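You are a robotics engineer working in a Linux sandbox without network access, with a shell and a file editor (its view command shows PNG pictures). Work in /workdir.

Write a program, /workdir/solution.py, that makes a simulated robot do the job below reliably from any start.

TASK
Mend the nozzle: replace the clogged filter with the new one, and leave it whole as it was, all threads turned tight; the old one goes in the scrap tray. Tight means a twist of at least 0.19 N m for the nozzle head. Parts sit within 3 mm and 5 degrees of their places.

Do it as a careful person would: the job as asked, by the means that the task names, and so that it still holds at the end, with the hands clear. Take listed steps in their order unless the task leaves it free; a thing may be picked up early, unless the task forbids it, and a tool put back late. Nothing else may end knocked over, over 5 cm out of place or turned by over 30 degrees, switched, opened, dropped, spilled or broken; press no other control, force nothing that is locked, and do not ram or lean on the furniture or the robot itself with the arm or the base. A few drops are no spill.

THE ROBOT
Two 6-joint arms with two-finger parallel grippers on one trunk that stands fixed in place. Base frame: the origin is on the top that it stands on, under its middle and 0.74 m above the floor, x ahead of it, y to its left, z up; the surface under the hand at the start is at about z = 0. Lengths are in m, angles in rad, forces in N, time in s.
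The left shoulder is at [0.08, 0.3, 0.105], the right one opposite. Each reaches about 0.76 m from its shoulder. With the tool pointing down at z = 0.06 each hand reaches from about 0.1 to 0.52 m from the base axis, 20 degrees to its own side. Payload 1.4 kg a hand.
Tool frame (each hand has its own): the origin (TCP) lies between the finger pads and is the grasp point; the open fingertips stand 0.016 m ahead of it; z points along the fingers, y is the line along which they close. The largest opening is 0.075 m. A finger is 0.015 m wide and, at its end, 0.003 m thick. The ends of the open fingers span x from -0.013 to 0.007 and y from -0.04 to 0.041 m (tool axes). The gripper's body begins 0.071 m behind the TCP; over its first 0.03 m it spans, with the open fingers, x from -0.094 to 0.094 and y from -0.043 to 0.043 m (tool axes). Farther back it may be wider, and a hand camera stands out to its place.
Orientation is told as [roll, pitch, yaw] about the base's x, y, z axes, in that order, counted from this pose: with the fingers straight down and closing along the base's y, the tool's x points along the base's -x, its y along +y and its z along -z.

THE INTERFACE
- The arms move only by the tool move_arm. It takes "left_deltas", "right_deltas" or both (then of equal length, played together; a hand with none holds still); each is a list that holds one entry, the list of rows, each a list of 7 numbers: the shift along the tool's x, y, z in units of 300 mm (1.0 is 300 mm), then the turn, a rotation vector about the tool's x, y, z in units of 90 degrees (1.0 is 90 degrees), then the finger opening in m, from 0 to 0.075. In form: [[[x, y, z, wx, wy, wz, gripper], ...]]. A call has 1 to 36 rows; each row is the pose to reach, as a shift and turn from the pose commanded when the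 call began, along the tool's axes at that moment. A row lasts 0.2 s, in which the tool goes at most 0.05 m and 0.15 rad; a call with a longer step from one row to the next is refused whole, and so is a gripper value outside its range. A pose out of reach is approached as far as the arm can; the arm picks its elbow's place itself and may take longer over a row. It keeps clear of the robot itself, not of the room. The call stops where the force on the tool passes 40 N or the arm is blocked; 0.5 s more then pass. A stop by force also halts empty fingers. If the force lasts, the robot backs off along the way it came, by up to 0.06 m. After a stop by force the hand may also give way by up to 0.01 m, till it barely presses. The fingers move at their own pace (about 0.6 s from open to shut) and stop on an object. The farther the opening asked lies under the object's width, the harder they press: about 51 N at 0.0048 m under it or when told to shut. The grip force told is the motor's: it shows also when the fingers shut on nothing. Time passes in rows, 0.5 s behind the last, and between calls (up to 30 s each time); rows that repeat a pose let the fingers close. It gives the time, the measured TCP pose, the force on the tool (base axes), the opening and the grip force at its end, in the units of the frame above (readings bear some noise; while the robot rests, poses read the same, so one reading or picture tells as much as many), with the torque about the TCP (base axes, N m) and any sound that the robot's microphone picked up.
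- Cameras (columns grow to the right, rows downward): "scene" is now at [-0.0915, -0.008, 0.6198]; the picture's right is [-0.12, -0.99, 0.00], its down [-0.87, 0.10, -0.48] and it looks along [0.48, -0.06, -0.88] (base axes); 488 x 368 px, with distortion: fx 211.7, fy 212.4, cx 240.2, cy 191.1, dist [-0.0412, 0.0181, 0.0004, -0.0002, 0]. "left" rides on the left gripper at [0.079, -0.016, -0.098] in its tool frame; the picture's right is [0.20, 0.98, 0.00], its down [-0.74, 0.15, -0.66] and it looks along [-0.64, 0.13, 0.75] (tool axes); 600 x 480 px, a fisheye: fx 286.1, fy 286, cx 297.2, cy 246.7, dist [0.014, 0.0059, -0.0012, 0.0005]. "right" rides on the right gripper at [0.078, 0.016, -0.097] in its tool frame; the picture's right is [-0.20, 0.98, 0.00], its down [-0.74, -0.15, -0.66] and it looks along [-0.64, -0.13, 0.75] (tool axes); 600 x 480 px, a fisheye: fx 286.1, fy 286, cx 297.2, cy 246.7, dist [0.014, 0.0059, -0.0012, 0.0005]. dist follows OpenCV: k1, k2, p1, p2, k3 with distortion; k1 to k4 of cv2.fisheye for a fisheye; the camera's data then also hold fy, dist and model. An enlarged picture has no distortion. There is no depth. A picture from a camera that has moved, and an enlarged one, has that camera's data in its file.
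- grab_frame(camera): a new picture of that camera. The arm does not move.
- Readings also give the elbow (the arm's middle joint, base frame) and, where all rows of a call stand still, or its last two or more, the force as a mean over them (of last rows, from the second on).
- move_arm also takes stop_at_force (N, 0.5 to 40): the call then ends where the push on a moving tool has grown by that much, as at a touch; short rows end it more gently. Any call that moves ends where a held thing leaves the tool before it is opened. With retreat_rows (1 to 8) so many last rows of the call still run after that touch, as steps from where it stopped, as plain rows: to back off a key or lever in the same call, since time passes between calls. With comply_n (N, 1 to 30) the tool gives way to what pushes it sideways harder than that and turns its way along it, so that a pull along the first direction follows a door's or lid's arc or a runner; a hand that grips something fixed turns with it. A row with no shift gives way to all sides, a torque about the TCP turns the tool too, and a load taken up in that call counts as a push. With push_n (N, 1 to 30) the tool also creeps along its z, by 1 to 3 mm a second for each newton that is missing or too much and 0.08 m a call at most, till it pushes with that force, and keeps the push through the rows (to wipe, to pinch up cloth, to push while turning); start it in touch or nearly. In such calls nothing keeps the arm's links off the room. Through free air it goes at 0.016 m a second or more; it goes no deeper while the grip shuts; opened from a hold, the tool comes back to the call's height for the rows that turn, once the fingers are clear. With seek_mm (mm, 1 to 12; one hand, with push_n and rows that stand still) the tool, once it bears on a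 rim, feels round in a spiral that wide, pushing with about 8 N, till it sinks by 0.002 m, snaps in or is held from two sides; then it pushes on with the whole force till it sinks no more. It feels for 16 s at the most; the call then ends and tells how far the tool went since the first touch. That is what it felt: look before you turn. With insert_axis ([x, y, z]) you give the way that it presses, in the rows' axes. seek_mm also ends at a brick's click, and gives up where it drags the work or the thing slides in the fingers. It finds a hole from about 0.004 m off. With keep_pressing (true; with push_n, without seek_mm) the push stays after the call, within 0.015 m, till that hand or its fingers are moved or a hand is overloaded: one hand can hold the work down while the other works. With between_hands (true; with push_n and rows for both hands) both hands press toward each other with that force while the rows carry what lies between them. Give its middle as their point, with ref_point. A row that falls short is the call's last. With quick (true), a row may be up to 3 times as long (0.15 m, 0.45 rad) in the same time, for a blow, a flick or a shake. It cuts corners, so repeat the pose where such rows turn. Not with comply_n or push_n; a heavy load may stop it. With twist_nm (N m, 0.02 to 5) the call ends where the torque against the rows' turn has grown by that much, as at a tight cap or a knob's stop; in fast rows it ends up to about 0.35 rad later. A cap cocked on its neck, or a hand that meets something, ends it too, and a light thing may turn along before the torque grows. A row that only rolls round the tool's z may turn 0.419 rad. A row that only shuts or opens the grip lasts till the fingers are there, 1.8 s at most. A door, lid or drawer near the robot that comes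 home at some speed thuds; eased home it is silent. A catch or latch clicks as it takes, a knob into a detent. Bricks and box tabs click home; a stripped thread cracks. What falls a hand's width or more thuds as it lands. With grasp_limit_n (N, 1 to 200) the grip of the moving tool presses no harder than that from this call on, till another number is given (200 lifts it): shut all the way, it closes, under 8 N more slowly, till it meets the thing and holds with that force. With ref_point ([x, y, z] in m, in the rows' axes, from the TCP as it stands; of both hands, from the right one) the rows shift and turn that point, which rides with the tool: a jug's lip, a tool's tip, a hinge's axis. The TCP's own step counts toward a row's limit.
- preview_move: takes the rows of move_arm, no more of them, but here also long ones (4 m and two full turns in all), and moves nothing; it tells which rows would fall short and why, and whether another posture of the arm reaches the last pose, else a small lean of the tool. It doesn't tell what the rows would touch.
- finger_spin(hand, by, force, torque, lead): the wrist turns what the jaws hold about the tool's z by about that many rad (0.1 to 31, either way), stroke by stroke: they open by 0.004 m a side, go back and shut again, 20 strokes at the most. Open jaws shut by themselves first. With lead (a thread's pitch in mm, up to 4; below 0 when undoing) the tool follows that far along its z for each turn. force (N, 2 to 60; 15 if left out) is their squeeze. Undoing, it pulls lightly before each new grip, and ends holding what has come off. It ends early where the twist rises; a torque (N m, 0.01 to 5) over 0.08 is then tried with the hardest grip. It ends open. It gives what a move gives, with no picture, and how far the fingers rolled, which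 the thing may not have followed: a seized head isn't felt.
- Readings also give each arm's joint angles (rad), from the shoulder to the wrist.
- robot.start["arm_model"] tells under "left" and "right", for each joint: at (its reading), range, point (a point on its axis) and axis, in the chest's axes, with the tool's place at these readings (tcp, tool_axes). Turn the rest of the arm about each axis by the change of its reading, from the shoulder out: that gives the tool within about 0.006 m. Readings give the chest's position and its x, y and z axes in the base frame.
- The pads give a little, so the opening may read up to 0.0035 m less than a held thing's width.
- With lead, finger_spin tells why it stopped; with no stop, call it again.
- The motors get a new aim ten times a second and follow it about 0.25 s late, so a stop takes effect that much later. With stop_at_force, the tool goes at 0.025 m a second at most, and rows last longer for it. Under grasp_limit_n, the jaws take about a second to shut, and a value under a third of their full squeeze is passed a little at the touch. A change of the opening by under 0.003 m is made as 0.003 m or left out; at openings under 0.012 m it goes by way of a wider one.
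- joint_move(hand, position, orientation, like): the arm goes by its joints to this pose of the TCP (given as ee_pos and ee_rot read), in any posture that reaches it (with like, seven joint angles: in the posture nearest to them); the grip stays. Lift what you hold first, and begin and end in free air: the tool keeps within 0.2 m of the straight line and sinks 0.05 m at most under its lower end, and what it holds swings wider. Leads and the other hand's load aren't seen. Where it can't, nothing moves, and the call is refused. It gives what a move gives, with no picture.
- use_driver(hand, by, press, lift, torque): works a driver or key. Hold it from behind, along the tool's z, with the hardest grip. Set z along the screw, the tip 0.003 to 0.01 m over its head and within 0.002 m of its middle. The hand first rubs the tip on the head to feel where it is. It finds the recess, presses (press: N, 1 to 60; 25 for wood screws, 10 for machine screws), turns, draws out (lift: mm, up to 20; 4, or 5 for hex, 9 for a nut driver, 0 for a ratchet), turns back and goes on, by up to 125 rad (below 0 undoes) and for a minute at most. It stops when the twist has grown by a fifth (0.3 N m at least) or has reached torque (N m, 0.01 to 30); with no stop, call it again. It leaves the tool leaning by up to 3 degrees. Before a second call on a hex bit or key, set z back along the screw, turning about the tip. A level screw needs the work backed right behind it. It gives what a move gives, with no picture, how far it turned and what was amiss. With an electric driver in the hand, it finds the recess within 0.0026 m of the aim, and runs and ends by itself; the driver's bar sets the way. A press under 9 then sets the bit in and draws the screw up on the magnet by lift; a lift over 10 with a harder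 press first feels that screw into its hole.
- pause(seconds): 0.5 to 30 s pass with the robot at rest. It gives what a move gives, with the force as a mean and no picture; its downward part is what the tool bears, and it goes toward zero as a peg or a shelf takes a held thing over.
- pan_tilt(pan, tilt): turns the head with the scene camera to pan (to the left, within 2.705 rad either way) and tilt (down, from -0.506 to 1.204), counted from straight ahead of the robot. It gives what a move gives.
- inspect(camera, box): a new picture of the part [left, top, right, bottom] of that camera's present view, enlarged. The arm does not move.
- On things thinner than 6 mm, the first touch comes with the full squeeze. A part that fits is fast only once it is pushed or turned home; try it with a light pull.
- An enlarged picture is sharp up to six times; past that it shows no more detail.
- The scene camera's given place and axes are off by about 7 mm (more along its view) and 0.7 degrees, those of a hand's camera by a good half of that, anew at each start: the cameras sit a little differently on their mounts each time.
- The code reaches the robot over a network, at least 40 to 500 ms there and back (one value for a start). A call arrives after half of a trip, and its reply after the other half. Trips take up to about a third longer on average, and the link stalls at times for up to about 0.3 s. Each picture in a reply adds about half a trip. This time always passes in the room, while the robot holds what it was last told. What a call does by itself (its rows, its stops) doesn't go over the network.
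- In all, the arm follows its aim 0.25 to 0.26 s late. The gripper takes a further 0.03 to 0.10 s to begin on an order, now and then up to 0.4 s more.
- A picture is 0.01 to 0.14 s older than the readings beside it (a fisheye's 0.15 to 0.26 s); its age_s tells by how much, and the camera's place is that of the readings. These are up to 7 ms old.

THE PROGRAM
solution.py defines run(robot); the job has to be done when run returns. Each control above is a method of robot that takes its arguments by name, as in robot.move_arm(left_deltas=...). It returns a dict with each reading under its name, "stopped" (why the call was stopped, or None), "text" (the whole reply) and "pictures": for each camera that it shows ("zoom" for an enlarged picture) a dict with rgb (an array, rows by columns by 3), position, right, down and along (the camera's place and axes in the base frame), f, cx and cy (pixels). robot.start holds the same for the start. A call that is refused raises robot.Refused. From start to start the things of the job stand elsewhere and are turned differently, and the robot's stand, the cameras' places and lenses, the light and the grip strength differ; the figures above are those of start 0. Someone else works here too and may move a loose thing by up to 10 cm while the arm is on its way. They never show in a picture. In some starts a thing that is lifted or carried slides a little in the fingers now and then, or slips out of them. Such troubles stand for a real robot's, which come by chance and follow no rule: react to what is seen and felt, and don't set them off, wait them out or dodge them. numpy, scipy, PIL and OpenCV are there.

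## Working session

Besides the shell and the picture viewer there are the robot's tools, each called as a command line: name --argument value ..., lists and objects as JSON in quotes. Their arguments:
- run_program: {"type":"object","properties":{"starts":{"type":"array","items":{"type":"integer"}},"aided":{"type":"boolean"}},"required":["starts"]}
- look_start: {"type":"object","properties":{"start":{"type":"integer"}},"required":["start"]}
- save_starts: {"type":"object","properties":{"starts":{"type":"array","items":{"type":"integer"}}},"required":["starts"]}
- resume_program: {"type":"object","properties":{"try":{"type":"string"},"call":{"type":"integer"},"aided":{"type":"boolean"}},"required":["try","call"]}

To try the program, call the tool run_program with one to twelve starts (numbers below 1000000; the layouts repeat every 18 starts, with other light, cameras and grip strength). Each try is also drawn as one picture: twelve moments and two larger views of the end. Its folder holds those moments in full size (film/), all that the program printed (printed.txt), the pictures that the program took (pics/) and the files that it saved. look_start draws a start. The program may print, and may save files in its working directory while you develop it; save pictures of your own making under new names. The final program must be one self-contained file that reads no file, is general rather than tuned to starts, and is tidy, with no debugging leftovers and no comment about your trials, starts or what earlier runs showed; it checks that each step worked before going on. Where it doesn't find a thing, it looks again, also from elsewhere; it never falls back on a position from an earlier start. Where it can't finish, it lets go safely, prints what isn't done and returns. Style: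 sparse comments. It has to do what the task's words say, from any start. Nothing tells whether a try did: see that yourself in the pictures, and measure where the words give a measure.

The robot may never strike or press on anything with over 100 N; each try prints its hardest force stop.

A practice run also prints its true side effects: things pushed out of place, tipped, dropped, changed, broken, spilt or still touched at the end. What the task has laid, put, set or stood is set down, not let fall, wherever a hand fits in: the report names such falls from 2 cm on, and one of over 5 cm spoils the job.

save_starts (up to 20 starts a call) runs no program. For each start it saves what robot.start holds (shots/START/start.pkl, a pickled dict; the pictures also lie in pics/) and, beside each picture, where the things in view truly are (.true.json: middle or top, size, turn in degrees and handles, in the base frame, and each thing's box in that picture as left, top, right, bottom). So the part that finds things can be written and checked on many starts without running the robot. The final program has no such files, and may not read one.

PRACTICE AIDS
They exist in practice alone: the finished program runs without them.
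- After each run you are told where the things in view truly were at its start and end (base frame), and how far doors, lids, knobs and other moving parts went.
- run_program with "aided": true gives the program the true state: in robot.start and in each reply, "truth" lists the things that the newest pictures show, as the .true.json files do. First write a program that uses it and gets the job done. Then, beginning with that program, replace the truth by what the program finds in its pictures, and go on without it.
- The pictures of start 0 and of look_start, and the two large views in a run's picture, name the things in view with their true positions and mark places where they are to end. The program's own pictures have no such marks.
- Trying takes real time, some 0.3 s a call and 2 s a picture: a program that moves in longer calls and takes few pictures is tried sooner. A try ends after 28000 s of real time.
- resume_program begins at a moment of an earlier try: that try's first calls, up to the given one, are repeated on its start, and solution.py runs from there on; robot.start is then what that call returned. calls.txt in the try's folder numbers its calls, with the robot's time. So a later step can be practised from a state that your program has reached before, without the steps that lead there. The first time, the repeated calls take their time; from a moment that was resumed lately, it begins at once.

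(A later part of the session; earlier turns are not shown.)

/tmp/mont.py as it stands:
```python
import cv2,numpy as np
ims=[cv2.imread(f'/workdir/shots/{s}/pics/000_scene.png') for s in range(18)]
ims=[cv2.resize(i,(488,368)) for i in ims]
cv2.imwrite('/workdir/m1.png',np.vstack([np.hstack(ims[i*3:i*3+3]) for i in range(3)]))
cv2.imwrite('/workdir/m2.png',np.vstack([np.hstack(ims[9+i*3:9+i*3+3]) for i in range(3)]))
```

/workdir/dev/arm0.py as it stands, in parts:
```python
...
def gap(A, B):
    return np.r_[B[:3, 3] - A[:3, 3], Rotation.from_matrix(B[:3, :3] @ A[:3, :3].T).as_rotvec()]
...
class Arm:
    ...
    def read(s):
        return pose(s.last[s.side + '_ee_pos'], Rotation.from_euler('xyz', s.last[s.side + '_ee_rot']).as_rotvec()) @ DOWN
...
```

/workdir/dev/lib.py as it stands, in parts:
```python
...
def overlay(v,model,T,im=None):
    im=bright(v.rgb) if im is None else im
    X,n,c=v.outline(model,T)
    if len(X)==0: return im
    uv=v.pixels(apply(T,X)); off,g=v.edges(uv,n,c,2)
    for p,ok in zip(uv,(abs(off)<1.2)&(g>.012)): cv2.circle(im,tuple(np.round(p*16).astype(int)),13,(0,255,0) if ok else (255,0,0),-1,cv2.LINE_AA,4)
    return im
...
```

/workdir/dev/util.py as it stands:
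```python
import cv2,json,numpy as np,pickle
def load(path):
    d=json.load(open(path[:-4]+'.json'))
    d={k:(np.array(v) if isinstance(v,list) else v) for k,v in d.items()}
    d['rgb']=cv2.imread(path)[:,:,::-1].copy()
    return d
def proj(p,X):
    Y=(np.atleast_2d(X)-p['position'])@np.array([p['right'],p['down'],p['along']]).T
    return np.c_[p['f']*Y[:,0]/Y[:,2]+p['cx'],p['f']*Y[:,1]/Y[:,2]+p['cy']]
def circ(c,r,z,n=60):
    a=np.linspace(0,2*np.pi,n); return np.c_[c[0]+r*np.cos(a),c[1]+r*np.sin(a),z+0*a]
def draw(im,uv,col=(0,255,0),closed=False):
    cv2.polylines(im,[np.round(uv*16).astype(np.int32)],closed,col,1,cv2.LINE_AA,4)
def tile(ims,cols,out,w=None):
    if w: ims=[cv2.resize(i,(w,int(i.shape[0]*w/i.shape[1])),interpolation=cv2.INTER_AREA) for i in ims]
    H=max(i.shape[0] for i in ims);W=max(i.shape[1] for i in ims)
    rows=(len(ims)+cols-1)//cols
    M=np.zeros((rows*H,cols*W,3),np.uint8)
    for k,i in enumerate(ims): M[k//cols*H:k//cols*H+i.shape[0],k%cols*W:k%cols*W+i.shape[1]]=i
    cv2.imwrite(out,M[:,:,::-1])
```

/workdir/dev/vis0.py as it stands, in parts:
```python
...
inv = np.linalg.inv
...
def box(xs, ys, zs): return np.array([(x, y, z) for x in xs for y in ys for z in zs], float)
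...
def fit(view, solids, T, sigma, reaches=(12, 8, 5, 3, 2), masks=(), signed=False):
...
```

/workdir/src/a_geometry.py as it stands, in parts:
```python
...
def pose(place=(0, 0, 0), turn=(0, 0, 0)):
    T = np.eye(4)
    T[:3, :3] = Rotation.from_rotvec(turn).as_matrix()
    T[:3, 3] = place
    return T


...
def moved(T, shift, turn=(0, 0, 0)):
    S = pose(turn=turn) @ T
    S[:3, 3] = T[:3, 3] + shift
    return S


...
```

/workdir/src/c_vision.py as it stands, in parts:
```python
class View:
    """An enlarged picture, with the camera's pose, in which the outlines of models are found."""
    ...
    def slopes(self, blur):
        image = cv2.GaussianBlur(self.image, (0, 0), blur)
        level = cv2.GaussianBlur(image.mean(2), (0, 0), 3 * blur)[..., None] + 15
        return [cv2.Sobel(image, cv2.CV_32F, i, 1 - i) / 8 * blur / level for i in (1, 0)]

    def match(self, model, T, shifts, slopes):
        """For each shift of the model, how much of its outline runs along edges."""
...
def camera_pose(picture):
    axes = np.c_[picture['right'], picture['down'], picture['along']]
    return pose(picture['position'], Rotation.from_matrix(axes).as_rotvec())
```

```bash
cd /workdir; cat src/a_geometry.py src/b_models.py src/c_vision.py
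```

```text
"""Replace the clogged filter of the nozzle and put the nozzle together again."""
import cv2
import numpy as np
from numpy.linalg import inv, norm
from scipy.spatial.transform import Rotation

UP = np.array([0., 0., 1.])


def pose(place=(0, 0, 0), turn=(0, 0, 0)):
    T = np.eye(4)
    T[:3, :3] = Rotation.from_rotvec(turn).as_matrix()
    T[:3, 3] = place
    return T


def apply(T, points):
    return np.asarray(points, float) @ T[:3, :3].T + T[:3, 3]


def gap(A, B):
    """Shift and turn from pose A to pose B, along the base's axes."""
    return np.r_[B[:3, 3] - A[:3, 3], Rotation.from_matrix(B[:3, :3] @ A[:3, :3].T).as_rotvec()]


def moved(T, shift, turn=(0, 0, 0)):
    S = pose(turn=turn) @ T
    S[:3, 3] = T[:3, 3] + shift
    return S


def wrap(angle):
    return (angle + np.pi) % (2 * np.pi) - np.pi


def heading(vector):
    return np.arctan2(vector[1], vector[0])


def grid(span, step):
    line = np.arange(-int(span / step), int(span / step) + 1) * step
    return np.array([(x, y, 0.) for x in line for y in line])


def ring(radius, z, x=0., y=0., n=64):
    a = np.arange(n) * 2 * np.pi / n
    return np.c_[x + radius * np.cos(a), y + radius * np.sin(a), np.full(n, z)]


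def box(xs, ys, zs):
    return np.array([(x, y, z) for x in xs for y in ys for z in zs], float)


def hull(profile, **options):
    return np.vstack([ring(radius, z, **options) for radius, z in profile])


def bevelled(x, y, foot, top, bevel):
    return np.vstack([box((a - x, x - a), (b - y, y - b), (foot + c, top - c))
                      for a, b, c in bevel * (1 - np.eye(3))])


PLAIN, BLUE, GOLD, DARK = np.array([(0, 0, 0), (-1, 0, 1), (1, 0, -1), (-1, -1, -1)], float)
class View:
    """An enlarged picture, with the camera's pose, in which the outlines of models are found."""

    def __init__(self, picture, camera=None, masks=()):
        self.rgb = picture['rgb']
        self.size = np.array(self.rgb.shape[1::-1])
        self.camera = camera_pose(picture) if camera is None else camera
        self.f, self.centre = picture['f'], np.array([picture['cx'], picture['cy']])
        self.masks = list(masks)
        self.image = cv2.GaussianBlur(self.rgb.astype(np.float32), (0, 0), .9)

    def pixels(self, points):
        local = (points - self.camera[:3, 3]) @ self.camera[:3, :3]
        return self.f * local[..., :2] / np.maximum(local[..., 2:], 1e-3) + self.centre

    def inside(self, uv, border=4):
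        return ((uv > border) & (uv < self.size - 1 - border)).all(-1)

    def paint(self, canvas, points, value):
        corners = np.clip(self.pixels(points), -3000, 3000) * 16
        cv2.fillConvexPoly(canvas, cv2.convexHull(corners.round().astype(np.int32)), value, shift=4)

    def outline(self, model, T, step=4., masked=True):
        """Visible outline points of a model, their normals in the picture and the change of colour there."""
        order = np.full(self.rgb.shape[:2], -1, np.int16)
        found = []
        for k, (corners, _) in enumerate(model):
            uv = self.pixels(apply(T, corners))
            i = cv2.convexHull(uv.astype(np.float32), returnPoints=False)[:, 0]
            i = np.r_[i, i[0]]
            sides = np.diff(uv[i], axis=0)
            lengths = norm(sides, axis=1)
            run = np.r_[0, np.cumsum(lengths)]
            at = np.arange(step / 2, min(run[-1], 6000), step)
            j = np.searchsorted(run, at) - 1
            part = ((at - run[j]) / lengths[j])[:, None]
            points = corners[i[j]] * (1 - part) + corners[i[j + 1]] * part
            found.append(np.c_[points, sides[j, ::-1] * [1, -1] / lengths[j, None], np.full(len(j), k)])
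            self.paint(order, apply(T, corners), k)
        for corners in self.masks if masked else ():
            self.paint(order, corners, len(model))
        found = np.vstack(found)
        uv = self.pixels(apply(T, found[:, :3]))
        found, uv = found[self.inside(uv)], uv[self.inside(uv)]
        points, normals, solid = found[:, :3], found[:, 3:5], found[:, 5].astype(int)
        inner, outer = (order[tuple((uv + side * normals).round().astype(int).T[::-1])] for side in (-2, 2))
        colours = np.array([PLAIN if colour is None else colour for _, colour in model] + [PLAIN, PLAIN])
        drawn = np.array([colour is not None for _, colour in model])
        seen = drawn[solid] & (inner <= solid) & (outer < solid)
        change = colours[outer] - colours[solid]
        change /= np.maximum(norm(change, axis=1, keepdims=True), 1e-6)
        return points[seen], normals[seen], change[seen]

    def edges(self, uv, normals, change, reach):
        """Distance along each normal to the likeliest edge, and that edge's strength."""
        t = np.arange(-reach - 1, reach + 1.1, .5)
        profile = 0
        for side in (-1.5, 0, 1.5):
            line = (uv + side * normals[:, ::-1] * [1, -1])[:, None] + t[:, None] * normals[:, None]
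            profile += cv2.remap(self.image, line.astype(np.float32), None, cv2.INTER_LINEAR,
                                 borderMode=cv2.BORDER_REPLICATE) / 3
        slope = (profile[:, 2:] - profile[:, :-2]) / (profile.mean((1, 2), keepdims=True) + 15)
        g = np.where(change.any(1)[:, None], 1.4 * (slope * change[:, None]).sum(2), norm(slope, axis=2) / 1.7)
        peak = (g[:, 1:-1] >= g[:, :-2]) & (g[:, 1:-1] > g[:, 2:])
        worth = np.sqrt(np.maximum(g[:, 1:-1], 0)) * np.exp(-(t[2:-2] / reach) ** 2) * peak
        i, j = np.arange(len(uv)), worth.argmax(1) + 1
        a, b, c = g[i, j - 1], g[i, j], g[i, j + 1]
        fine = np.clip(.25 * (a - c) / np.minimum(a - 2 * b + c, -1e-9), -.5, .5)
        return t[j + 1] + fine, np.where(worth.max(1) > 0, b, 0)

    def fit(self, model, T, shift, turn, reaches=(10, 7, 5, 3, 2), prior=None):
        """Pose that lays the outline on the picture's edges, and the share of the outline that agrees.

        shift and turn tell how far the pose may be off the prior, along the model's own axes."""
        prior = T if prior is None else prior
        firmness = np.r_[np.broadcast_to(shift, 3), np.broadcast_to(turn, 3)] ** -2.
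        x = gap(np.eye(4), inv(prior) @ T)
        for reach in reaches:
            points, normals, change = self.outline(model, T)
            if len(points) < 15:
                return T, 0.
            uv = self.pixels(apply(T, points))
            offset, strength = self.edges(uv, normals, change, reach)
            goal = (uv * normals).sum(1) + offset

            def miss(x):
                return (self.pixels(apply(prior @ pose(x[:3], x[3:]), points)) * normals).sum(1) - goal

            for softness in (2, 3, 4, 4):
                r = miss(x)
                J = np.array([(miss(x + 1e-5 * e) - r) / 1e-5 for e in np.eye(6)]).T
                w = np.clip(strength / .03, 0, 1) ** 2 / (1 + (r / max(reach / softness, .8)) ** 2) ** 2 / 4
                x = x - np.linalg.solve(J.T @ (J * w[:, None]) + np.diag(firmness), J.T @ (w * r) + firmness * x)
            T = prior @ pose(x[:3], x[3:])
        return T, float(np.mean((abs(miss(x)) < 1.2) & (strength > .012)))

    def slopes(self, blur):
        image = cv2.GaussianBlur(self.image, (0, 0), blur)
        level = cv2.GaussianBlur(image.mean(2), (0, 0), 3 * blur)[..., None] + 15
        return [cv2.Sobel(image, cv2.CV_32F, i, 1 - i) / 8 * blur / level for i in (1, 0)]

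    def match(self, model, T, shifts, slopes):
        """For each shift of the model, how much of its outline runs along edges."""
        points, normals, change = self.outline(model, T, 5., masked=False)
        if len(points) < 15:
            return np.zeros(len(shifts))
        uv = self.pixels(apply(T, points) + shifts[:, None]).astype(np.float32)
        gx, gy = (cv2.remap(slope, uv, None, cv2.INTER_LINEAR) for slope in slopes)
        nx, ny = normals.T[:, :, None].astype(np.float32)
        across, along = gx * nx + gy * ny, gx * ny - gy * nx
        g = np.where(change.any(1), 1.4 * (across * change).sum(2), (norm(across, axis=2) - norm(along, axis=2)) / 1.7)
        return (g / (abs(g) + .02)).mean(1)


def camera_pose(picture):
    axes = np.c_[picture['right'], picture['down'], picture['along']]
    return pose(picture['position'], Rotation.from_matrix(axes).as_rotvec())
```

```bash
cd /workdir; cat dev/lib.py dev/arm0.py; cat /tmp/a.py; cat dev/e6.py
```

```text
import sys,glob,pickle,json
sys.path.insert(0,'/workdir/dev')
from util import load,draw,tile
import util
exec(''.join(open(f).read() for f in sorted(glob.glob('/workdir/src/[a-z]_*.py'))))
def bright(im): return np.clip(im*(150/max(np.median(im),1)),0,255).astype(np.uint8)
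def overlay(v,model,T,im=None):
    im=bright(v.rgb) if im is None else im
    X,n,c=v.outline(model,T)
    if len(X)==0: return im
    uv=v.pixels(apply(T,X)); off,g=v.edges(uv,n,c,2)
    for p,ok in zip(uv,(abs(off)<1.2)&(g>.012)): cv2.circle(im,tuple(np.round(p*16).astype(int)),13,(0,255,0) if ok else (255,0,0),-1,cv2.LINE_AA,4)
    return im
def ba(items,P,free,reaches,prior=.003):
    """items: view, model(P), T, optional group (shared pose correction), sigma"""
    groups=sorted({it.setdefault('group',id(it)) for it in items},key=str); m=len(free); P0=dict(P)
    X0={g:np.zeros(6) for g in groups}
    for it in items: it.setdefault('T0',it['T']); X0[it['group']]=gap(np.eye(4),inv(it['T0'])@it['T'])
    for reach in reaches:
        N=m+6*len(groups); H=np.zeros((N,N)); G=np.zeros(N)
        for it in items:
            v=it['view']; a=m+6*groups.index(it['group']); x=X0[it['group']]; T=it['T0']@pose(x[:3],x[3:])
            S=it['model'](P); X,n,c=v.outline(S,T)
            if len(X)<5: continue
            # derivative of each point by the dimensions: from the two corners of its side
            V=np.vstack([s[0] for s in S]); dV=np.array([(np.vstack([s[0] for s in it['model']({**P,k:P[k]+1e-4})])-V)/1e-4 for k in free])
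            A=[];B=[];o=0
            for s in S:
                i=cv2.convexHull(v.pixels(apply(T,s[0])).astype(np.float32),returnPoints=False)[:,0]+o; o+=len(s[0])
                if s[1] is not None: A+=list(i);B+=list(np.roll(i,-1))
            A=np.array(A);B=np.array(B); D=V[B]-V[A]; t=np.clip(((X[:,None]-V[A])*D).sum(2)/((D*D).sum(1)+1e-18),0,1)
            j=norm(V[A]+t[...,None]*D-X[:,None],axis=2).argmin(1); t=t[np.arange(len(X)),j][:,None]
            dX=dV[:,A[j]]*(1-t)+dV[:,B[j]]*t if m else []
            f=lambda T,X:(v.pixels(apply(T,X))*n).sum(1); b=f(T,X)
            off,g=v.edges(v.pixels(apply(T,X)),n,c,reach); r=-off
            w=np.clip(g/.03,0,1)**2/(1+(r/max(1,reach/2.5))**2)**2/4
            J=np.zeros((len(X),N))
            for k in range(m): J[:,k]=(f(T,X+1e-5*dX[k])-b)/1e-5
            for k,e in enumerate(np.eye(6)*1e-5): J[:,a+k]=(f(it['T0']@pose((x+e)[:3],(x+e)[3:]),X)-b)/1e-5
            H+=J.T@(J*w[:,None]); G+=J.T@(w*r); it['q']=np.mean((abs(r)<1.2)&(g>.012))
        for g in groups:
            it=[i for i in items if i['group']==g][0]; s=np.array(it.get('sigma',[.01]*3+[.05]*3)); i=np.arange(6)+m+6*groups.index(g)
            H[i,i]+=s**-2; G[i]+=X0[g]/s**2
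        i=np.arange(m); H[i,i]+=prior**-2; G[i]+=np.array([P[k]-P0[k] for k in free])/prior**2
        x=-np.linalg.solve(H,G)
        for j,k in enumerate(free): P[k]+=x[j]
        for a,g in enumerate(groups): X0[g]=X0[g]+x[m+6*a:m+6*a+6]
    for it in items: x=X0[it['group']]; it['T']=it['T0']@pose(x[:3],x[3:])
    print({k:round(float(P[k]),5) for k in free}); print([round(float(it.get('q',0)),2) for it in items])
    return X0
def undistort(p,f=572,c=(300,240),size=(600,480)):
    """pinhole picture from a raw fisheye"""
    K=np.array([[p['f'],0,p['cx']],[0,p['fy'],p['cy']],[0,0,1]]); Kn=np.array([[f,0,c[0]],[0,f,c[1]],[0,0,1.]])
    return {**p,'rgb':cv2.fisheye.undistortImage(p['rgb'],K,np.array(p['dist']),Knew=Kn,new_size=size),'f':f,'cx':c[0],'cy':c[1]}
import pickle
JOINTS = [0, 1, 3, 4, 5, 6]
DOWN = np.diag([-1., 1., -1., 1.])
def hand_pose(p, yaw=0., lean=0.):
    return pose(p, (0, 0, yaw)) @ pose(turn=(0, -lean, 0)) @ DOWN
def gap(A, B):
    return np.r_[B[:3, 3] - A[:3, 3], Rotation.from_matrix(B[:3, :3] @ A[:3, :3].T).as_rotvec()]
def shifted(T, d):
    S = pose(turn=d[3:] if len(d) > 3 else (0, 0, 0)) @ T; S[:3, 3] = T[:3, 3] + d[:3]
    return S
LOG=[]
class Arm:
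    def __init__(s, robot, side):
        s.robot, s.side, s.last = robot, side, robot.start
        m = robot.start['arm_model'][side]; chest = np.array(robot.start['chest position'])
        s.axes = np.array(m['axis'])[JOINTS]; s.axes /= np.linalg.norm(s.axes, axis=1)[:, None]
        s.points = np.array(m['point'])[JOINTS] + chest; s.at = np.array(m['at'])[JOINTS]; s.range = np.array(m['range'])[JOINTS]
        s.home = pose(m['tcp'] + chest, Rotation.from_matrix(np.array(m['tool_axes']).T).as_rotvec())
        s.cmd = s.read(); s.opening = .075
    def q(s): return np.array(s.last[s.side + '_joint angles'])[JOINTS]
    def read(s):
        return pose(s.last[s.side + '_ee_pos'], Rotation.from_euler('xyz', s.last[s.side + '_ee_rot']).as_rotvec()) @ DOWN
    def fk(s, q):
        T = np.eye(4); A = []; P = []
        for a, p, t in zip(s.axes, s.points, q - s.at):
            A.append(T[:3, :3] @ a); P.append(apply(T, p))
            S = pose(turn=a * t); S[:3, 3] = p - S[:3, :3] @ p; T = T @ S
        T = T @ s.home; A = np.array(A)
        return T, np.c_[np.cross(A, T[:3, 3] - np.array(P)), A].T
    def ik(s, T, q=None):
        q = s.q() if q is None else q
        for _ in range(40):
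            F, J = s.fk(q); e = gap(F, T)
            if abs(e).max() < 1e-5: break
            d = np.linalg.solve(J.T @ J + 1e-5 * np.eye(6), J.T @ e); q = q + d * min(1, .4 / abs(d).max())
        ok = abs(e).max() < 1e-4 and (q > s.range[:, 0] + .02).all() and (q < s.range[:, 1] - .02).all()
        return q if ok else None
    def send(s, poses, **k):
        rows = []
        for T in poses:
            D = inv(s.cmd) @ T
            rows.append([*map(float, D[:3, 3] / .3), *map(float, Rotation.from_matrix(D[:3, :3]).as_rotvec() / (np.pi / 2)), s.opening])
        s.last = s.robot.move_arm(**{s.side + '_deltas': [rows]}, **k)
        s.cmd = s.read() if s.last['stopped'] else poses[-1]
        LOG.append(dict(kind='move',side=s.side,cmd=s.cmd,read=s.read(),q=s.q(),F=s.last[s.side+'_ft_force'],stopped=s.last['stopped'],text=s.last['text']))
    def move(s, T, step=.03):
        d = gap(s.cmd, T); n = int(max(1, np.ceil(np.linalg.norm(d[:3]) / step), np.ceil(np.linalg.norm(d[3:]) / .12)))
        s.send([shifted(s.cmd, d * i / n) for i in range(1, n + 1)] + [T])
    def look(s, X, size, tag=''):
        p = s.robot.start['pictures'][s.side]
        T0 = pose(s.robot.start[s.side + '_ee_pos'], Rotation.from_euler('xyz', s.robot.start[s.side + '_ee_rot']).as_rotvec()) @ DOWN
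        C = s.read() @ inv(T0) @ View(p).T; Y = apply(inv(C), np.array(X)); r = np.hypot(*Y[:2])
        uv = p['f'] * np.arctan2(r, Y[2]) * Y[:2] / r + [p['cx'], p['cy']]; h = max(50, p['f'] * size / np.linalg.norm(Y))
        uv = np.clip(uv, h, [600 - h, 480 - h])
        r = s.robot.inspect(camera=s.side, box=[int(v) for v in (*(uv - h), *(uv + h))])
        LOG.append(dict(kind='look',tag=tag,side=s.side,cmd=s.cmd,read=s.read(),q=s.q(),width=s.last[s.side+'_grip_width'],pic=r['pictures']['zoom'],truth=r.get('truth')))
exec(open('/workdir/dev/lib.py').read())
DOWN=np.diag([-1.,1,-1,1])
def fingers(T,w):
    return [apply(T,np.vstack([box(xs,s*(w/2+np.array(ys)),(z,)) for z,xs,ys in((.018,(-.007,.009),(-.002,.005)),(-.003,(-.024,.009),(-.002,.009)),(-.045,(-.065,.01),(-.002,.034)),(-.07,(-.065,.01),(-.002,.034)))])) for s in(-1,1)]
P=dict(px=.045,py=.065,pz=.012,pb=.0012,bx=.0303,by=.0523,wr=.008,wz=.0136,kx=.036,kz=.042,kb=.002,ly=.0313,lx=.0365,lz0=.0194,lz1=.0337,hr=.029,hz=.0605,br=.0245,b0=.062,b1=.106,bi=.0207,
 cz=.106,nr=.009,nz=.119,n1=.135,tr=.005,tz=.14,hole=.0015)
def fixture(P,top,front):
    g=type('o',(),P)
    S=[(bevelled(g.px,g.py,0,g.pz,g.pb),BLUE)]
    for x in(-g.bx,g.bx):
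        for y in(-g.by,g.by): S+=[(hull([(g.wr,g.pz),(g.wr,g.wz)],x=x,y=y,n=32),PLAIN),(hull([(.007,.0136),(.0065,.019)],x=x,y=y,n=12),None)]
    S+=[(box((-.01,.01),(.03,.047),(.017,.036)),None),(bevelled(g.kx,g.kx,.01,g.kz,g.kb),BLUE)]
    if front: S+=[(box((-g.lx,),(-g.ly,g.ly),(g.lz0,g.lz1)),PLAIN)]
    S+=[(hull([(g.hr,g.kz),(g.hr,g.hz)],n=6),PLAIN)]
    if top=='band': S+=[(hull([(g.br,g.b0),(g.br,g.b1)]),GOLD),(ring(g.bi,g.b1),PLAIN),(hull([(g.nr,g.nz),(g.nr,g.n1),(g.tr,g.tz)]),PLAIN),(ring(g.hole,g.tz),DARK)]
    else: S+=[(hull([(.021,.062),(.021,.074),(.016,.084)]),None)]
    return S
items=[]
def add(pic,N,top,T=None,w=None,l=None):
    v=View(pic,masks=fingers(T,w) if T is not None else ()); front=v.camera[0,3]<N[0]-.05
    m=lambda P:fixture(P,top,front); T0=pose(N); sh=grid(.035,.002)
    sc=v.match(m(P),T0,sh,v.slopes(4)); T1=moved(T0,sh[sc.argmax()])
    T2,q=v.fit(m(P),T1,.02,.06,reaches=(20,14,10,7,5,3,2))
    items.append(dict(view=v,model=m,T=T2,sigma=[.02]*3+[.1]*3,N=N,l=l,q0=q))
for s in (0,3,5,7,10):
    D=pickle.load(open(f'runs/011_start{s}/log.pkl','rb'))
    N=np.array([t for t in D['start']['truth'] if t['name']=='nozzle head'][0]['centre'])*[1,1,0]
    for l in [l for l in D['log'] if l.get('tag')=='fixture']: l['s']=s; add(l['pic'],N,'band',l['read'],l['width'],l)
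for f,top in [('010_start2/pics/153',0),('010_start2/pics/156',0),('010_start2/pics/159',0),('010_start2/pics/161',0),('009_start2/pics/116',0),('003_start2/pics/008','band')]:
    add(load('runs/'+f+'_zoom.png'),np.array([.265,.105,0]),top)
print([round(i['q0'],2) for i in items])
good=[i for i in items if i['q0']>.5]
ba(good,P,[k for k in P if k not in('py','b1','cz','br')],(4,4,3,3,3,2,2,2),.002)
pickle.dump([dict(l={k:v for k,v in i['l'].items() if k!='pic'},cam=i['view'].camera,T=i['T'],N=i['N'],q=i['q']) for i in good if i['l']],open('/tmp/obs.pkl','wb'))
ims=[]
for it in [items[i] for i in (0,3,12,20,33,44)]:
    im=overlay(it['view'],it['model'](P),it['T']); 
    for M in it['view'].masks: draw(im,cv2.convexHull(it['view'].pixels(M).astype(np.float32))[:,0],(255,255,0),True)
    ims.append(im)
tile(ims,3,'m1.png',500)
def run(robot):
    a=Arm(robot,'left'); N=np.array([t for t in robot.start['truth'] if t['name']=='nozzle head'][0]['centre'])*[1,1,0]
    a.move(hand_pose((.27,.28,.165)))
    a.look(apply(a.read(),np.array([0,0,0.])),.055,'fingers')
    a.opening=.03; a.send([a.cmd]*3); a.look(apply(a.read(),np.array([0,0,0.])),.055,'fingers'); a.opening=.075
    for d,yaw,lean in [((0,0,.172),0,0),((-.02,-.10,.15),0,0),((-.02,-.12,.10),-.3,0),((-.05,-.15,.12),.4,0),((-.02,-.12,.15),-1.2,0),((0,0,.172),-1.2,.1),((0,.11,.16),-1.2,0),((0,.12,.10),-1.2,0),((0,.12,.10),0,0),((0,.12,.16),.6,0),((-.01,0,.20),-.5,.3),((0,0,.172),0,0)]:
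        T=hand_pose(N+d,yaw,lean)
        if a.ik(T) is None: print('skip',d); continue
        a.move(T); a.look(N+[0,0,.04],.105,'fixture')
    T=hand_pose(N+(0,0,.15)+np.array([0,0,.01]))
    a.move(T)
    for goal in (T,shifted(T,np.array([.003,-.003,0])),shifted(T,np.array([-.002,0,.004]))):
        for i in range(6):
            e=gap(a.read(),goal); print((e*1000).round(1))
            a.send([shifted(a.cmd,e)]*2)
        print()
    a.look(N+[0,0,.04],.105,'fixture')
    pickle.dump(dict(log=LOG,start=robot.start),open('log.pkl','wb'))
```

```bash
cd /workdir; cat dev/util.py; cat mont.py; python -c "
import pickle
s=pickle.load(open('shots/0/start.pkl','rb'))
print(s.keys()); print(s['arm_model']['left']); print(s['arm_model']['right'])
print({k:(v if k!='rgb' else v.shape) for k,v in s['pictures']['scene'].items()})
"; ls shots/0 shots/0/pics; cat shots/0/pics/000_scene.true.json | head -c 3000
```

```text
import cv2,json,numpy as np,pickle
def load(path):
    d=json.load(open(path[:-4]+'.json'))
    d={k:(np.array(v) if isinstance(v,list) else v) for k,v in d.items()}
    d['rgb']=cv2.imread(path)[:,:,::-1].copy()
    return d
def proj(p,X):
    Y=(np.atleast_2d(X)-p['position'])@np.array([p['right'],p['down'],p['along']]).T
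    return np.c_[p['f']*Y[:,0]/Y[:,2]+p['cx'],p['f']*Y[:,1]/Y[:,2]+p['cy']]
def circ(c,r,z,n=60):
    a=np.linspace(0,2*np.pi,n); return np.c_[c[0]+r*np.cos(a),c[1]+r*np.sin(a),z+0*a]
def draw(im,uv,col=(0,255,0),closed=False):
    cv2.polylines(im,[np.round(uv*16).astype(np.int32)],closed,col,1,cv2.LINE_AA,4)
def tile(ims,cols,out,w=None):
    if w: ims=[cv2.resize(i,(w,int(i.shape[0]*w/i.shape[1])),interpolation=cv2.INTER_AREA) for i in ims]
    H=max(i.shape[0] for i in ims);W=max(i.shape[1] for i in ims)
    rows=(len(ims)+cols-1)//cols
    M=np.zeros((rows*H,cols*W,3),np.uint8)
    for k,i in enumerate(ims): M[k//cols*H:k//cols*H+i.shape[0],k%cols*W:k%cols*W+i.shape[1]]=i
    cv2.imwrite(out,M[:,:,::-1])
import sys; sys.path.insert(0,'/workdir/dev')
from util import *
out=sys.argv[1]; cols=int(sys.argv[2]); w=int(sys.argv[3]); fs=sys.argv[4:]
ims=[]
for f in fs:
    i=cv2.imread(f)[:,:,::-1].copy(); i=cv2.resize(i,(w,int(i.shape[0]*w/i.shape[1])),interpolation=cv2.INTER_AREA)
    cv2.putText(i,'/'.join(f.split('/')[-3:]).replace('/pics','')[:-4],(3,12),0,0.4,(255,255,0),1); ims.append(i)
tile(ims,cols,out)
dict_keys(['stopped', 'text', 't', 'left_ee_pos', 'left_ee_rot', 'left_ft_force', 'left_wrist_torque', 'left_grip_width', 'left_finger_force', 'left_joint angles', 'left_elbow', 'right_ee_pos', 'right_ee_rot', 'right_ft_force', 'right_wrist_torque', 'right_grip_width', 'right_finger_force', 'right_joint angles', 'right_elbow', 'chest position', 'chest axes', 'head pan, tilt', 'pictures', 'arm_model'])
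{'at': [0.00838, 0.4407, 0.0, 1.28456, 1.42297, 1.56347, 0.01274], 'range': [[-2.58309, 3.01942], [-1.53589, 2.05949], [0.0, 0.0], [0.03491, 3.05433], [-1.53589, 1.53589], [0.03491, 3.10669], [-2.05949, 2.05949]], 'point': [[0.06, 0.3, -0.0409], [0.08, 0.2998, 0.0], [0.08, 0.2998, 0.0], [0.1926, 0.2989, 0.2388], [0.4439, 0.2968, 0.2604], [0.4829, 0.2965, 0.1861], [0.4432, 0.2965, 0.1511]], 'axis': [[0.0, 0.0, -1.0], [0.0083, 1.0, 0.0], [0.0, 0.0, 0.0], [0.0083, 1.0, 0.0], [0.0083, 1.0, 0.0], [0.9999, -0.0083, -0.0067], [0.0067, 0.0073, 1.0]], 'slides': [False, False, False, False, False, False, False], 'tcp': [0.3983, 0.2954, 0.0204], 'tool_axes': [[-1.0, -0.0043, 0.0068], [-0.0044, 1.0, -0.0073], [-0.0067, -0.0073, -1.0]]}
{'at': [0.0089, 0.45448, 0.0, 1.28683, 1.42349, 1.55945, 0.01222], 'range': [[-2.58309, 3.01942], [-1.53589, 2.05949], [0.0, 0.0], [0.03491, 3.05433], [-1.53589, 1.53589], [0.03491, 3.10669], [-2.05949, 2.05949]], 'point': [[0.06, -0.3, -0.0409], [0.08, -0.2998, 0.0], [0.08, -0.2998, 0.0], [0.1959, -0.2988, 0.2372], [0.4475, -0.2965, 0.2548], [0.4853, -0.2962, 0.1799], [0.445, -0.2962, 0.1455]], 'axis': [[0.0, 0.0, 1.0], [-0.0088, 1.0, 0.0], [0.0, 0.0, 0.0], [-0.0088, 1.0, 0.0], [-0.0088, 1.0, 0.0], [-0.9997, -0.0088, 0.0232], [-0.0233, 0.0112, -0.9997]], 'slides': [False, False, False, False, False, False, False], 'tcp': [0.3979, -0.2946, 0.0156], 'tool_axes': [[-0.9997, 0.0033, 0.0233], [0.0036, 0.9999, 0.0111], [-0.0233, 0.0112, -0.9997]]}
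{'position': array([-0.0915, -0.008 ,  0.6198]), 'right': array([-0.1153, -0.9933,  0.    ]), 'down': array([-0.872 ,  0.1012, -0.4789]), 'along': array([ 0.4757, -0.0552, -0.8779]), 'f': 211.7, 'cx': 240.2, 'cy': 191.1, 'fy': 212.4, 'dist': array([-0.0412,  0.0181,  0.0004, -0.0002,  0.    ]), 'model': 'radial', 'age_s': 0.03, 'rgb': (368, 488, 3)}
shots/0:
pics
start.pkl

shots/0/pics:
000_left.json
000_left.png
000_left.true.json
000_right.json
000_right.png
000_right.true.json
000_scene.json
000_scene.png
000_scene.true.json
{"time_s": 0.0, "things": [{"name": "filter", "centre": [0.23, 0.07, 0.025], "size": [0.02, 0.02, 0.05], "yaw": 25.0, "tilt": 0, "foot_top_z": [0.0, 0.05], "box": [201, 188, 210, 200]}, {"name": "heater band", "centre": [0.319, 0.105, 0.084], "size": [0.049, 0.056, 0.044], "yaw": -90.0, "tilt": 0, "foot_top_z": [0.062, 0.106], "box": [181, 152, 200, 173]}, {"name": "nozzle head", "centre": [0.315, 0.105, 0.107], "size": [0.04, 0.04, 0.066], "yaw": -90.0, "tilt": 0, "foot_top_z": [0.074, 0.14], "box": [182, 151, 196, 164]}, {"name": "scrap tray", "top": [0.276, -0.158, 0.004], "size": [0.104, 0.104], "yaw": -76.0}, {"name": "cup rail", "centre": [0.4, -0.47, 0.032], "size": [0.13, 0.02, 0.063], "yaw": -90.0, "tilt": 0, "foot_top_z": [0.0, 0.063], "box": [328, 132, 348, 147]}, {"name": "scrap tray", "centre": [0.276, -0.158, 0.015], "size": [0.11, 0.11, 0.03], "yaw": -76.0, "tilt": 0, "foot_top_z": [0.0, 0.03], "box": [252, 157, 295, 196]}, {"name": "cup rail", "centre": [0.33, -0.47, 0.032], "size": [0.13, 0.02, 0.063], "yaw": -90.0, "tilt": 0, "foot_top_z": [0.0, 0.063], "box": [334, 147, 347, 161]}, {"name": "thumb nut", "centre": [0.26, -0.435, 0.008], "size": [0.024, 0.024, 0.015], "yaw": -90.0, "tilt": 0, "foot_top_z": [0.0, 0.015]}, {"name":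 "nozzle leaflet", "centre": [0.513, 0.086, 0.133], "size": [0.42, 0.193, 0.265], "yaw": -85.0, "tilt": 0, "foot_top_z": [0.0, 0.265], "box": [115, 50, 257, 164]}, {"name": "thumb nut", "centre": [0.26, -0.505, 0.008], "size": [0.024, 0.024, 0.015], "yaw": -90.0, "tilt": 0, "foot_top_z": [0.0, 0.015]}, {"name": "filter block", "centre": [0.285, -0.035, 0.009], "size": [0.05, 0.05, 0.018], "yaw": -90.0, "tilt": 0, "foot_top_z": [0.0, 0.018], "box": [228, 171, 245, 188]}, {"name": "gripper leaflet", "centre": [0.639, -0.665, 0.133], "size": [0.42, 0.193, 0.265], "yaw": -90.0, "tilt": 0, "foot_top_z": [0.0, 0.265], "box": [324, 19, 456, 118]}]}
```

View /workdir/start0/pics/000_scene.png

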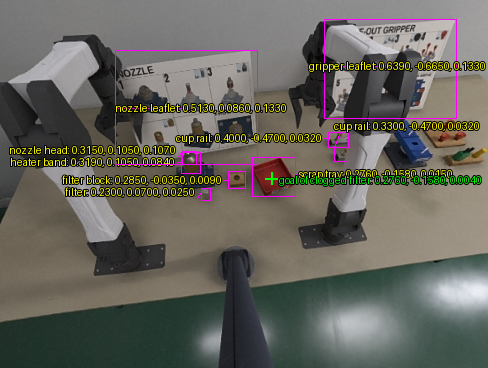

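```bash
cd /workdir; cat > /tmp/l.py <<'E'
import json,numpy as np
for s in range(18):
    T=json.load(open(f'shots/{s}/pics/000_scene.true.json'))['things']
    g=lambda n:[t for t in T if t['name']==n and 'centre' in t]
    o=[]
    for n in ('nozzle head','filter','scrap tray','filter block','nozzle leaflet'):
        t=g(n); o.append(f"{n[-6:]} ({t[0]['centre'][0]:.3f},{t[0]['centre'][1]:.3f},{t[0]['yaw']:.0f})" if t else n+' -')
    print(s,*o)
E
python /tmp/l.py; python - <<'E'
import pickle
O=pickle.load(open('/tmp/obs.pkl','rb')); print(len(O)); print(O[0])
E
```

```text
0 e head (0.315,0.105,-90) filter (0.230,0.070,25) p tray (0.276,-0.158,-76)  block (0.285,-0.035,-90) eaflet (0.513,0.086,-85)
1 e head (0.315,0.105,-90) filter (0.390,0.011,-95) p tray (0.299,-0.201,-62)  block (0.285,-0.035,-90) eaflet (0.535,0.096,-91)
2 e head (0.265,0.105,-90) filter (0.313,0.030,152) p tray (0.302,-0.198,-68)  block (0.235,-0.035,-90) eaflet (0.540,0.028,-103)
3 e head (0.265,0.105,-90) filter (0.335,0.014,101) p tray (0.174,-0.170,-113)  block (0.235,-0.035,-90) eaflet (0.531,0.150,-100)
4 e head (0.265,0.055,-90) filter (0.142,-0.123,-127) p tray (0.335,-0.209,-88)  block (0.235,-0.085,-90) eaflet (0.471,0.115,-88)
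5 e head (0.265,0.155,-90) filter (0.165,0.043,-56) p tray (0.213,-0.120,-119)  block (0.235,0.015,-90) eaflet (0.502,0.090,-84)
6 e head (0.265,0.205,-90) filter (0.285,0.307,-101) p tray (0.180,-0.047,-108)  block (0.235,0.065,-90) eaflet (0.496,0.324,-88)
7 e head (0.215,0.005,-90) filter (0.291,-0.094,-38) p tray (0.313,-0.271,-95)  block (0.185,-0.135,-90) eaflet (0.522,-0.089,-97)
8 e head (0.315,0.205,-90) filter (0.385,0.080,63) p tray (0.368,-0.088,-102)  block (0.285,0.065,-90) eaflet (0.579,0.317,-75)
9 e head (0.315,0.105,-90) filter (0.330,-0.039,96) p tray (0.304,-0.201,-55)  block (0.285,-0.035,-90) eaflet (0.587,0.077,-100)
10 e head (0.265,0.205,-90) filter (0.312,0.099,119) p tray (0.369,-0.009,-99)  block (0.235,0.065,-90) eaflet (0.556,0.137,-90)
11 e head (0.315,0.155,-90) filter (0.471,0.146,-70) p tray (0.381,-0.146,-64)  block (0.285,0.015,-90) eaflet (0.612,0.062,-92)
12 e head (0.315,0.105,-90) filter (0.398,-0.043,153) p tray (0.402,-0.153,-66)  block (0.285,-0.035,-90) eaflet (0.614,-0.012,-89)
13 e head (0.315,0.105,-90) filter (0.403,0.030,-163) p tray (0.257,-0.193,-113)  block (0.285,-0.035,-90) eaflet (0.589,0.181,-81)
14 e head (0.315,0.105,-90) filter (0.231,-0.092,-16) p tray (0.395,-0.110,-81)  block (0.285,-0.035,-90) eaflet (0.602,0.078,-93)
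15 e head (0.315,0.205,-90) filter (0.291,0.103,100) p tray (0.411,0.036,-153)  block (0.285,0.065,-90) eaflet (0.623,0.101,-88)
16 e head (0.265,0.055,-90) filter (0.090,-0.022,158) p tray (0.211,-0.190,-95)  block (0.235,-0.085,-90) eaflet (0.520,0.153,-80)
17 e head (0.315,0.105,-90) filter (0.378,0.153,-134) p tray (0.391,-0.096,11)  block (0.285,-0.035,-90) eaflet (0.598,0.213,-84)
52
{'l': {'kind': 'look', 'tag': 'fixture', 'side': 'left', 'cmd': array([[-0.9693679 ,  0.24145561, -0.04500063,  0.2853    ],
       [ 0.22697106,  0.95064565,  0.21155847,  0.081     ],
       [ 0.09386163,  0.19486415, -0.97632882,  0.1159    ],
       [ 0.        ,  0.        ,  0.        ,  1.        ]]), 'read': array([[-0.9693679 ,  0.24145561, -0.04500063,  0.2853    ],
       [ 0.22697106,  0.95064565,  0.21155847,  0.081     ],
       [ 0.09386163,  0.19486415, -0.97632882,  0.1159    ],
       [ 0.        ,  0.        ,  0.        ,  1.        ]]), 'q': array([0.764, 0.483, 1.295, 1.545, 1.693, 0.536]), 'width': 0.0748, 'truth': [{'name': 'filter', 'centre': [0.23, 0.07, 0.025], 'size': [0.02, 0.02, 0.05], 'yaw': 25.0, 'tilt': 0, 'foot_top_z': [0.0, 0.05]}, {'name': 'heater band', 'centre': [0.319, 0.105, 0.084], 'size': [0.049, 0.056, 0.044], 'yaw': -90.0, 'tilt': 0, 'foot_top_z': [0.062, 0.106]}, {'name': 'nozzle head', 'centre': [0.315, 0.105, 0.107], 'size': [0.04, 0.04, 0.066], 'yaw': -90.0, 'tilt': 0, 'foot_top_z': [0.074, 0.14]}, {'name': 'scrap tray', 'top': [0.276, -0.158, 0.004], 'size': [0.104, 0.104], 'yaw': -76.0}, {'name': 'filter block', 'centre': [0.285, -0.035, 0.009], 'size': [0.05, 0.05, 0.018], 'yaw': -90.0, 'tilt': 0, 'foot_top_z': [0.0, 0.018]}, {'name': 'cup rail', 'centre': [0.4, -0.47, 0.032], 'size': [0.13, 0.02, 0.063], 'yaw': -90.0, 'tilt': 0, 'foot_top_z':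 [0.0, 0.063]}, {'name': 'nozzle leaflet', 'centre': [0.513, 0.086, 0.133], 'size': [0.42, 0.193, 0.265], 'yaw': -85.0, 'tilt': 0, 'foot_top_z': [0.0, 0.265]}, {'name': 'scrap tray', 'centre': [0.276, -0.158, 0.015], 'size': [0.11, 0.11, 0.03], 'yaw': -76.0, 'tilt': 0, 'foot_top_z': [0.0, 0.03]}, {'name': 'cup rail', 'centre': [0.33, -0.47, 0.032], 'size': [0.13, 0.02, 0.063], 'yaw': -90.0, 'tilt': 0, 'foot_top_z': [0.0, 0.063]}, {'name': 'thumb nut', 'centre': [0.26, -0.435, 0.008], 'size': [0.024, 0.024, 0.015], 'yaw': -90.0, 'tilt': 0, 'foot_top_z': [0.0, 0.015]}, {'name': 'thumb nut', 'centre': [0.26, -0.505, 0.008], 'size': [0.024, 0.024, 0.015], 'yaw': -90.0, 'tilt': 0, 'foot_top_z': [0.0, 0.015]}, {'name': 'gripper leaflet', 'centre': [0.639, -0.665, 0.133], 'size': [0.42, 0.193, 0.265], 'yaw': -90.0, 'tilt': 0, 'foot_top_z': [0.0, 0.265]}], 's': 0}, 'cam': array([[ 0.03829816,  0.78327132,  0.62049923,  0.2096    ],
       [ 0.97735522, -0.15868378,  0.13998655,  0.0631    ],
       [ 0.20811061,  0.60108693, -0.77161161,  0.2166    ],
       [ 0.        ,  0.        ,  0.        ,  1.        ]]), 'T': array([[ 0.99878401, -0.00762202,  0.04870736,  0.30744122],
       [ 0.00421474,  0.99756067,  0.06967743,  0.09711608],
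       [-0.04911963, -0.06938742,  0.99637977,  0.00154746],
       [ 0.        ,  0.        ,  0.        ,  1.        ]]), 'N': array([0.315, 0.105, 0.   ]), 'q': np.float64(0.8383045525902669)}
```

```bash
cd /workdir; for r in runs/*; do echo $r $(ls $r/pics | wc -l); done; ls runs/010_start2; ls runs/004_start2/pics runs/005_start2/pics runs/006_start2/pics runs/007_start2/pics runs/008_start2/pics runs/009_start2/pics runs/010_start2/pics | grep -v json | tr '\n' ' '
```

```text
runs/002_start1 6
runs/003_start2 26
runs/004_start2 20
runs/005_start2 28
runs/006_start2 14
runs/007_start2 2
runs/008_start2 20
runs/009_start2 20
runs/010_start2 28
runs/011_start0 28
runs/011_start1 26
runs/011_start10 36
runs/011_start3 30
runs/011_start4 26
runs/011_start5 36
runs/011_start7 24
runs/011_start9 26
calls.txt
film
film.png
log.pkl
pics
printed.txt
solution.py
runs/004_start2/pics: 000_left.png 000_right.png 000_scene.png 003_left.png 004_zoom.png 005_zoom.png 008_zoom.png 010_zoom.png 011_scene.png 012_zoom.png  runs/005_start2/pics: 000_left.png 000_right.png 000_scene.png 003_zoom.png 006_zoom.png 008_zoom.png 012_zoom.png 014_zoom.png 017_zoom.png 020_zoom.png 024_zoom.png 027_zoom.png 029_zoom.png 032_zoom.png  runs/006_start2/pics: 030_zoom.png 043_zoom.png 049_zoom.png 056_zoom.png 062_zoom.png 069_zoom.png 075_zoom.png  runs/007_start2/pics: 077_zoom.png  runs/008_start2/pics: 104_zoom.png 107_zoom.png 109_zoom.png 111_zoom.png 115_zoom.png 118_zoom.png 121_zoom.png 122_zoom.png 125_zoom.png 126_zoom.png  runs/009_start2/pics: 109_zoom.png 111_zoom.png 114_zoom.png 116_zoom.png 119_zoom.png 123_zoom.png 126_zoom.png 127_zoom.png 129_zoom.png 131_zoom.png  runs/010_start2/pics: 132_zoom.png 135_zoom.png 138_zoom.png 140_zoom.png 142_zoom.png 144_zoom.png 147_zoom.png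 151_zoom.png 153_zoom.png 154_zoom.png 156_zoom.png 159_zoom.png 161_zoom.png 163_zoom.png 
```

```bash
cd /workdir; cat > /tmp/b.py <<'E'
exec(open('/workdir/dev/lib.py').read())
DOWN=np.diag([-1.,1,-1,1])
def tips(w):
    S=[]
    for s in (-1,1):
        lv=lambda z,xs,t: box(xs,s*(w/2+np.array([0,t])),(z,))
        S+=[(np.vstack([lv(.016,(-.0046,.0062),.0028),lv(-.003,(-.02155,.0063),.00615)]),DARK),
            (np.vstack([lv(-.002,(-.0215,.0073),.007),lv(-.023,(-.042,.008),.018)]),None)]
    return S
def rd(r,side='left'): return pose(r[side+'_ee_pos'],Rotation.from_euler('xyz',r[side+'_ee_rot']).as_rotvec())@DOWN
M={};ims=[]
for s in (0,3,5,7,10):
    D=pickle.load(open(f'runs/011_start{s}/log.pkl','rb'))
    m0=inv(rd(D['start']))@camera_pose(D['start']['pictures']['left'])
    res=[]
    for l in [l for l in D['log'] if l.get('tag')=='fingers']:
        cam=inv(l['read'])@camera_pose(l['pic'])   # zoom camera in the tool frame
        v=View(l['pic'],cam); m=tips(l['width'])
        line=np.arange(-.01,.0101,.0015); sh=np.array([(x,y,z) for x in line for y in line for z in line])
        sc=v.match(m,np.eye(4),sh,v.slopes(2.5)); T=moved(np.eye(4),sh[sc.argmax()])
        T,q=v.fit(m,T,.005,.005,prior=np.eye(4),reaches=(7,5,3,2,2))
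        print(s,round(l['width'],4),(gap(np.eye(4),T)*1000).round(1),round(q,2)); res.append(T); ims.append(overlay(v,m,T))
    M[s]=(m0,res[0],res[1])
    print('  given mount',(gap(np.eye(4),m0)).round(4))
pickle.dump(M,open('/tmp/mounts.pkl','wb'))
tile(ims[:6],3,'m1.png',400)
E
python /tmp/b.py
```

```text
0 0.0751 [-4.3  4.8 -5.1  0.8  0.1 -0.1] 0.98
0 0.03 [-3.9  4.5 -5.8 -0.3 -0.1 -0.2] 0.97
  given mount [ 0.0788 -0.0158 -0.0991 -0.5989 -0.4885  1.3014]
3 0.075 [-3.6  0.8  0.2 -1.6  0.3  1.9] 0.98
3 0.03 [-3.5  1.2 -0.3 -1.1  0.1  1.3] 0.96
  given mount [ 0.0781 -0.0159 -0.0992 -0.6011 -0.4884  1.3033]
5 0.0749 [ 4.3 -1.3 -2.   2.3 -0.2 -2.4] 0.75
5 0.0296 [ 4.5 -1.6 -3.   1.5 -0.3 -2. ] 0.95
  given mount [ 0.079  -0.0163 -0.099  -0.5988 -0.4893  1.3033]
7 0.075 [-4.1  4.   4.6 -1.1  0.3  1. ] 0.98
7 0.0296 [-3.9  3.8  3.6 -0.8  0.2  0.8] 1.0
  given mount [ 0.0789 -0.0169 -0.0993 -0.5971 -0.488   1.302 ]
10 0.0749 [ 2.5 -3.7 -1.   2.6  0.2 -2. ] 0.99
10 0.0297 [ 2.9 -3.5 -1.7  1.6 -0.1 -0.5] 0.97
  given mount [ 0.0785 -0.016  -0.0991 -0.5991 -0.4874  1.3025]
```

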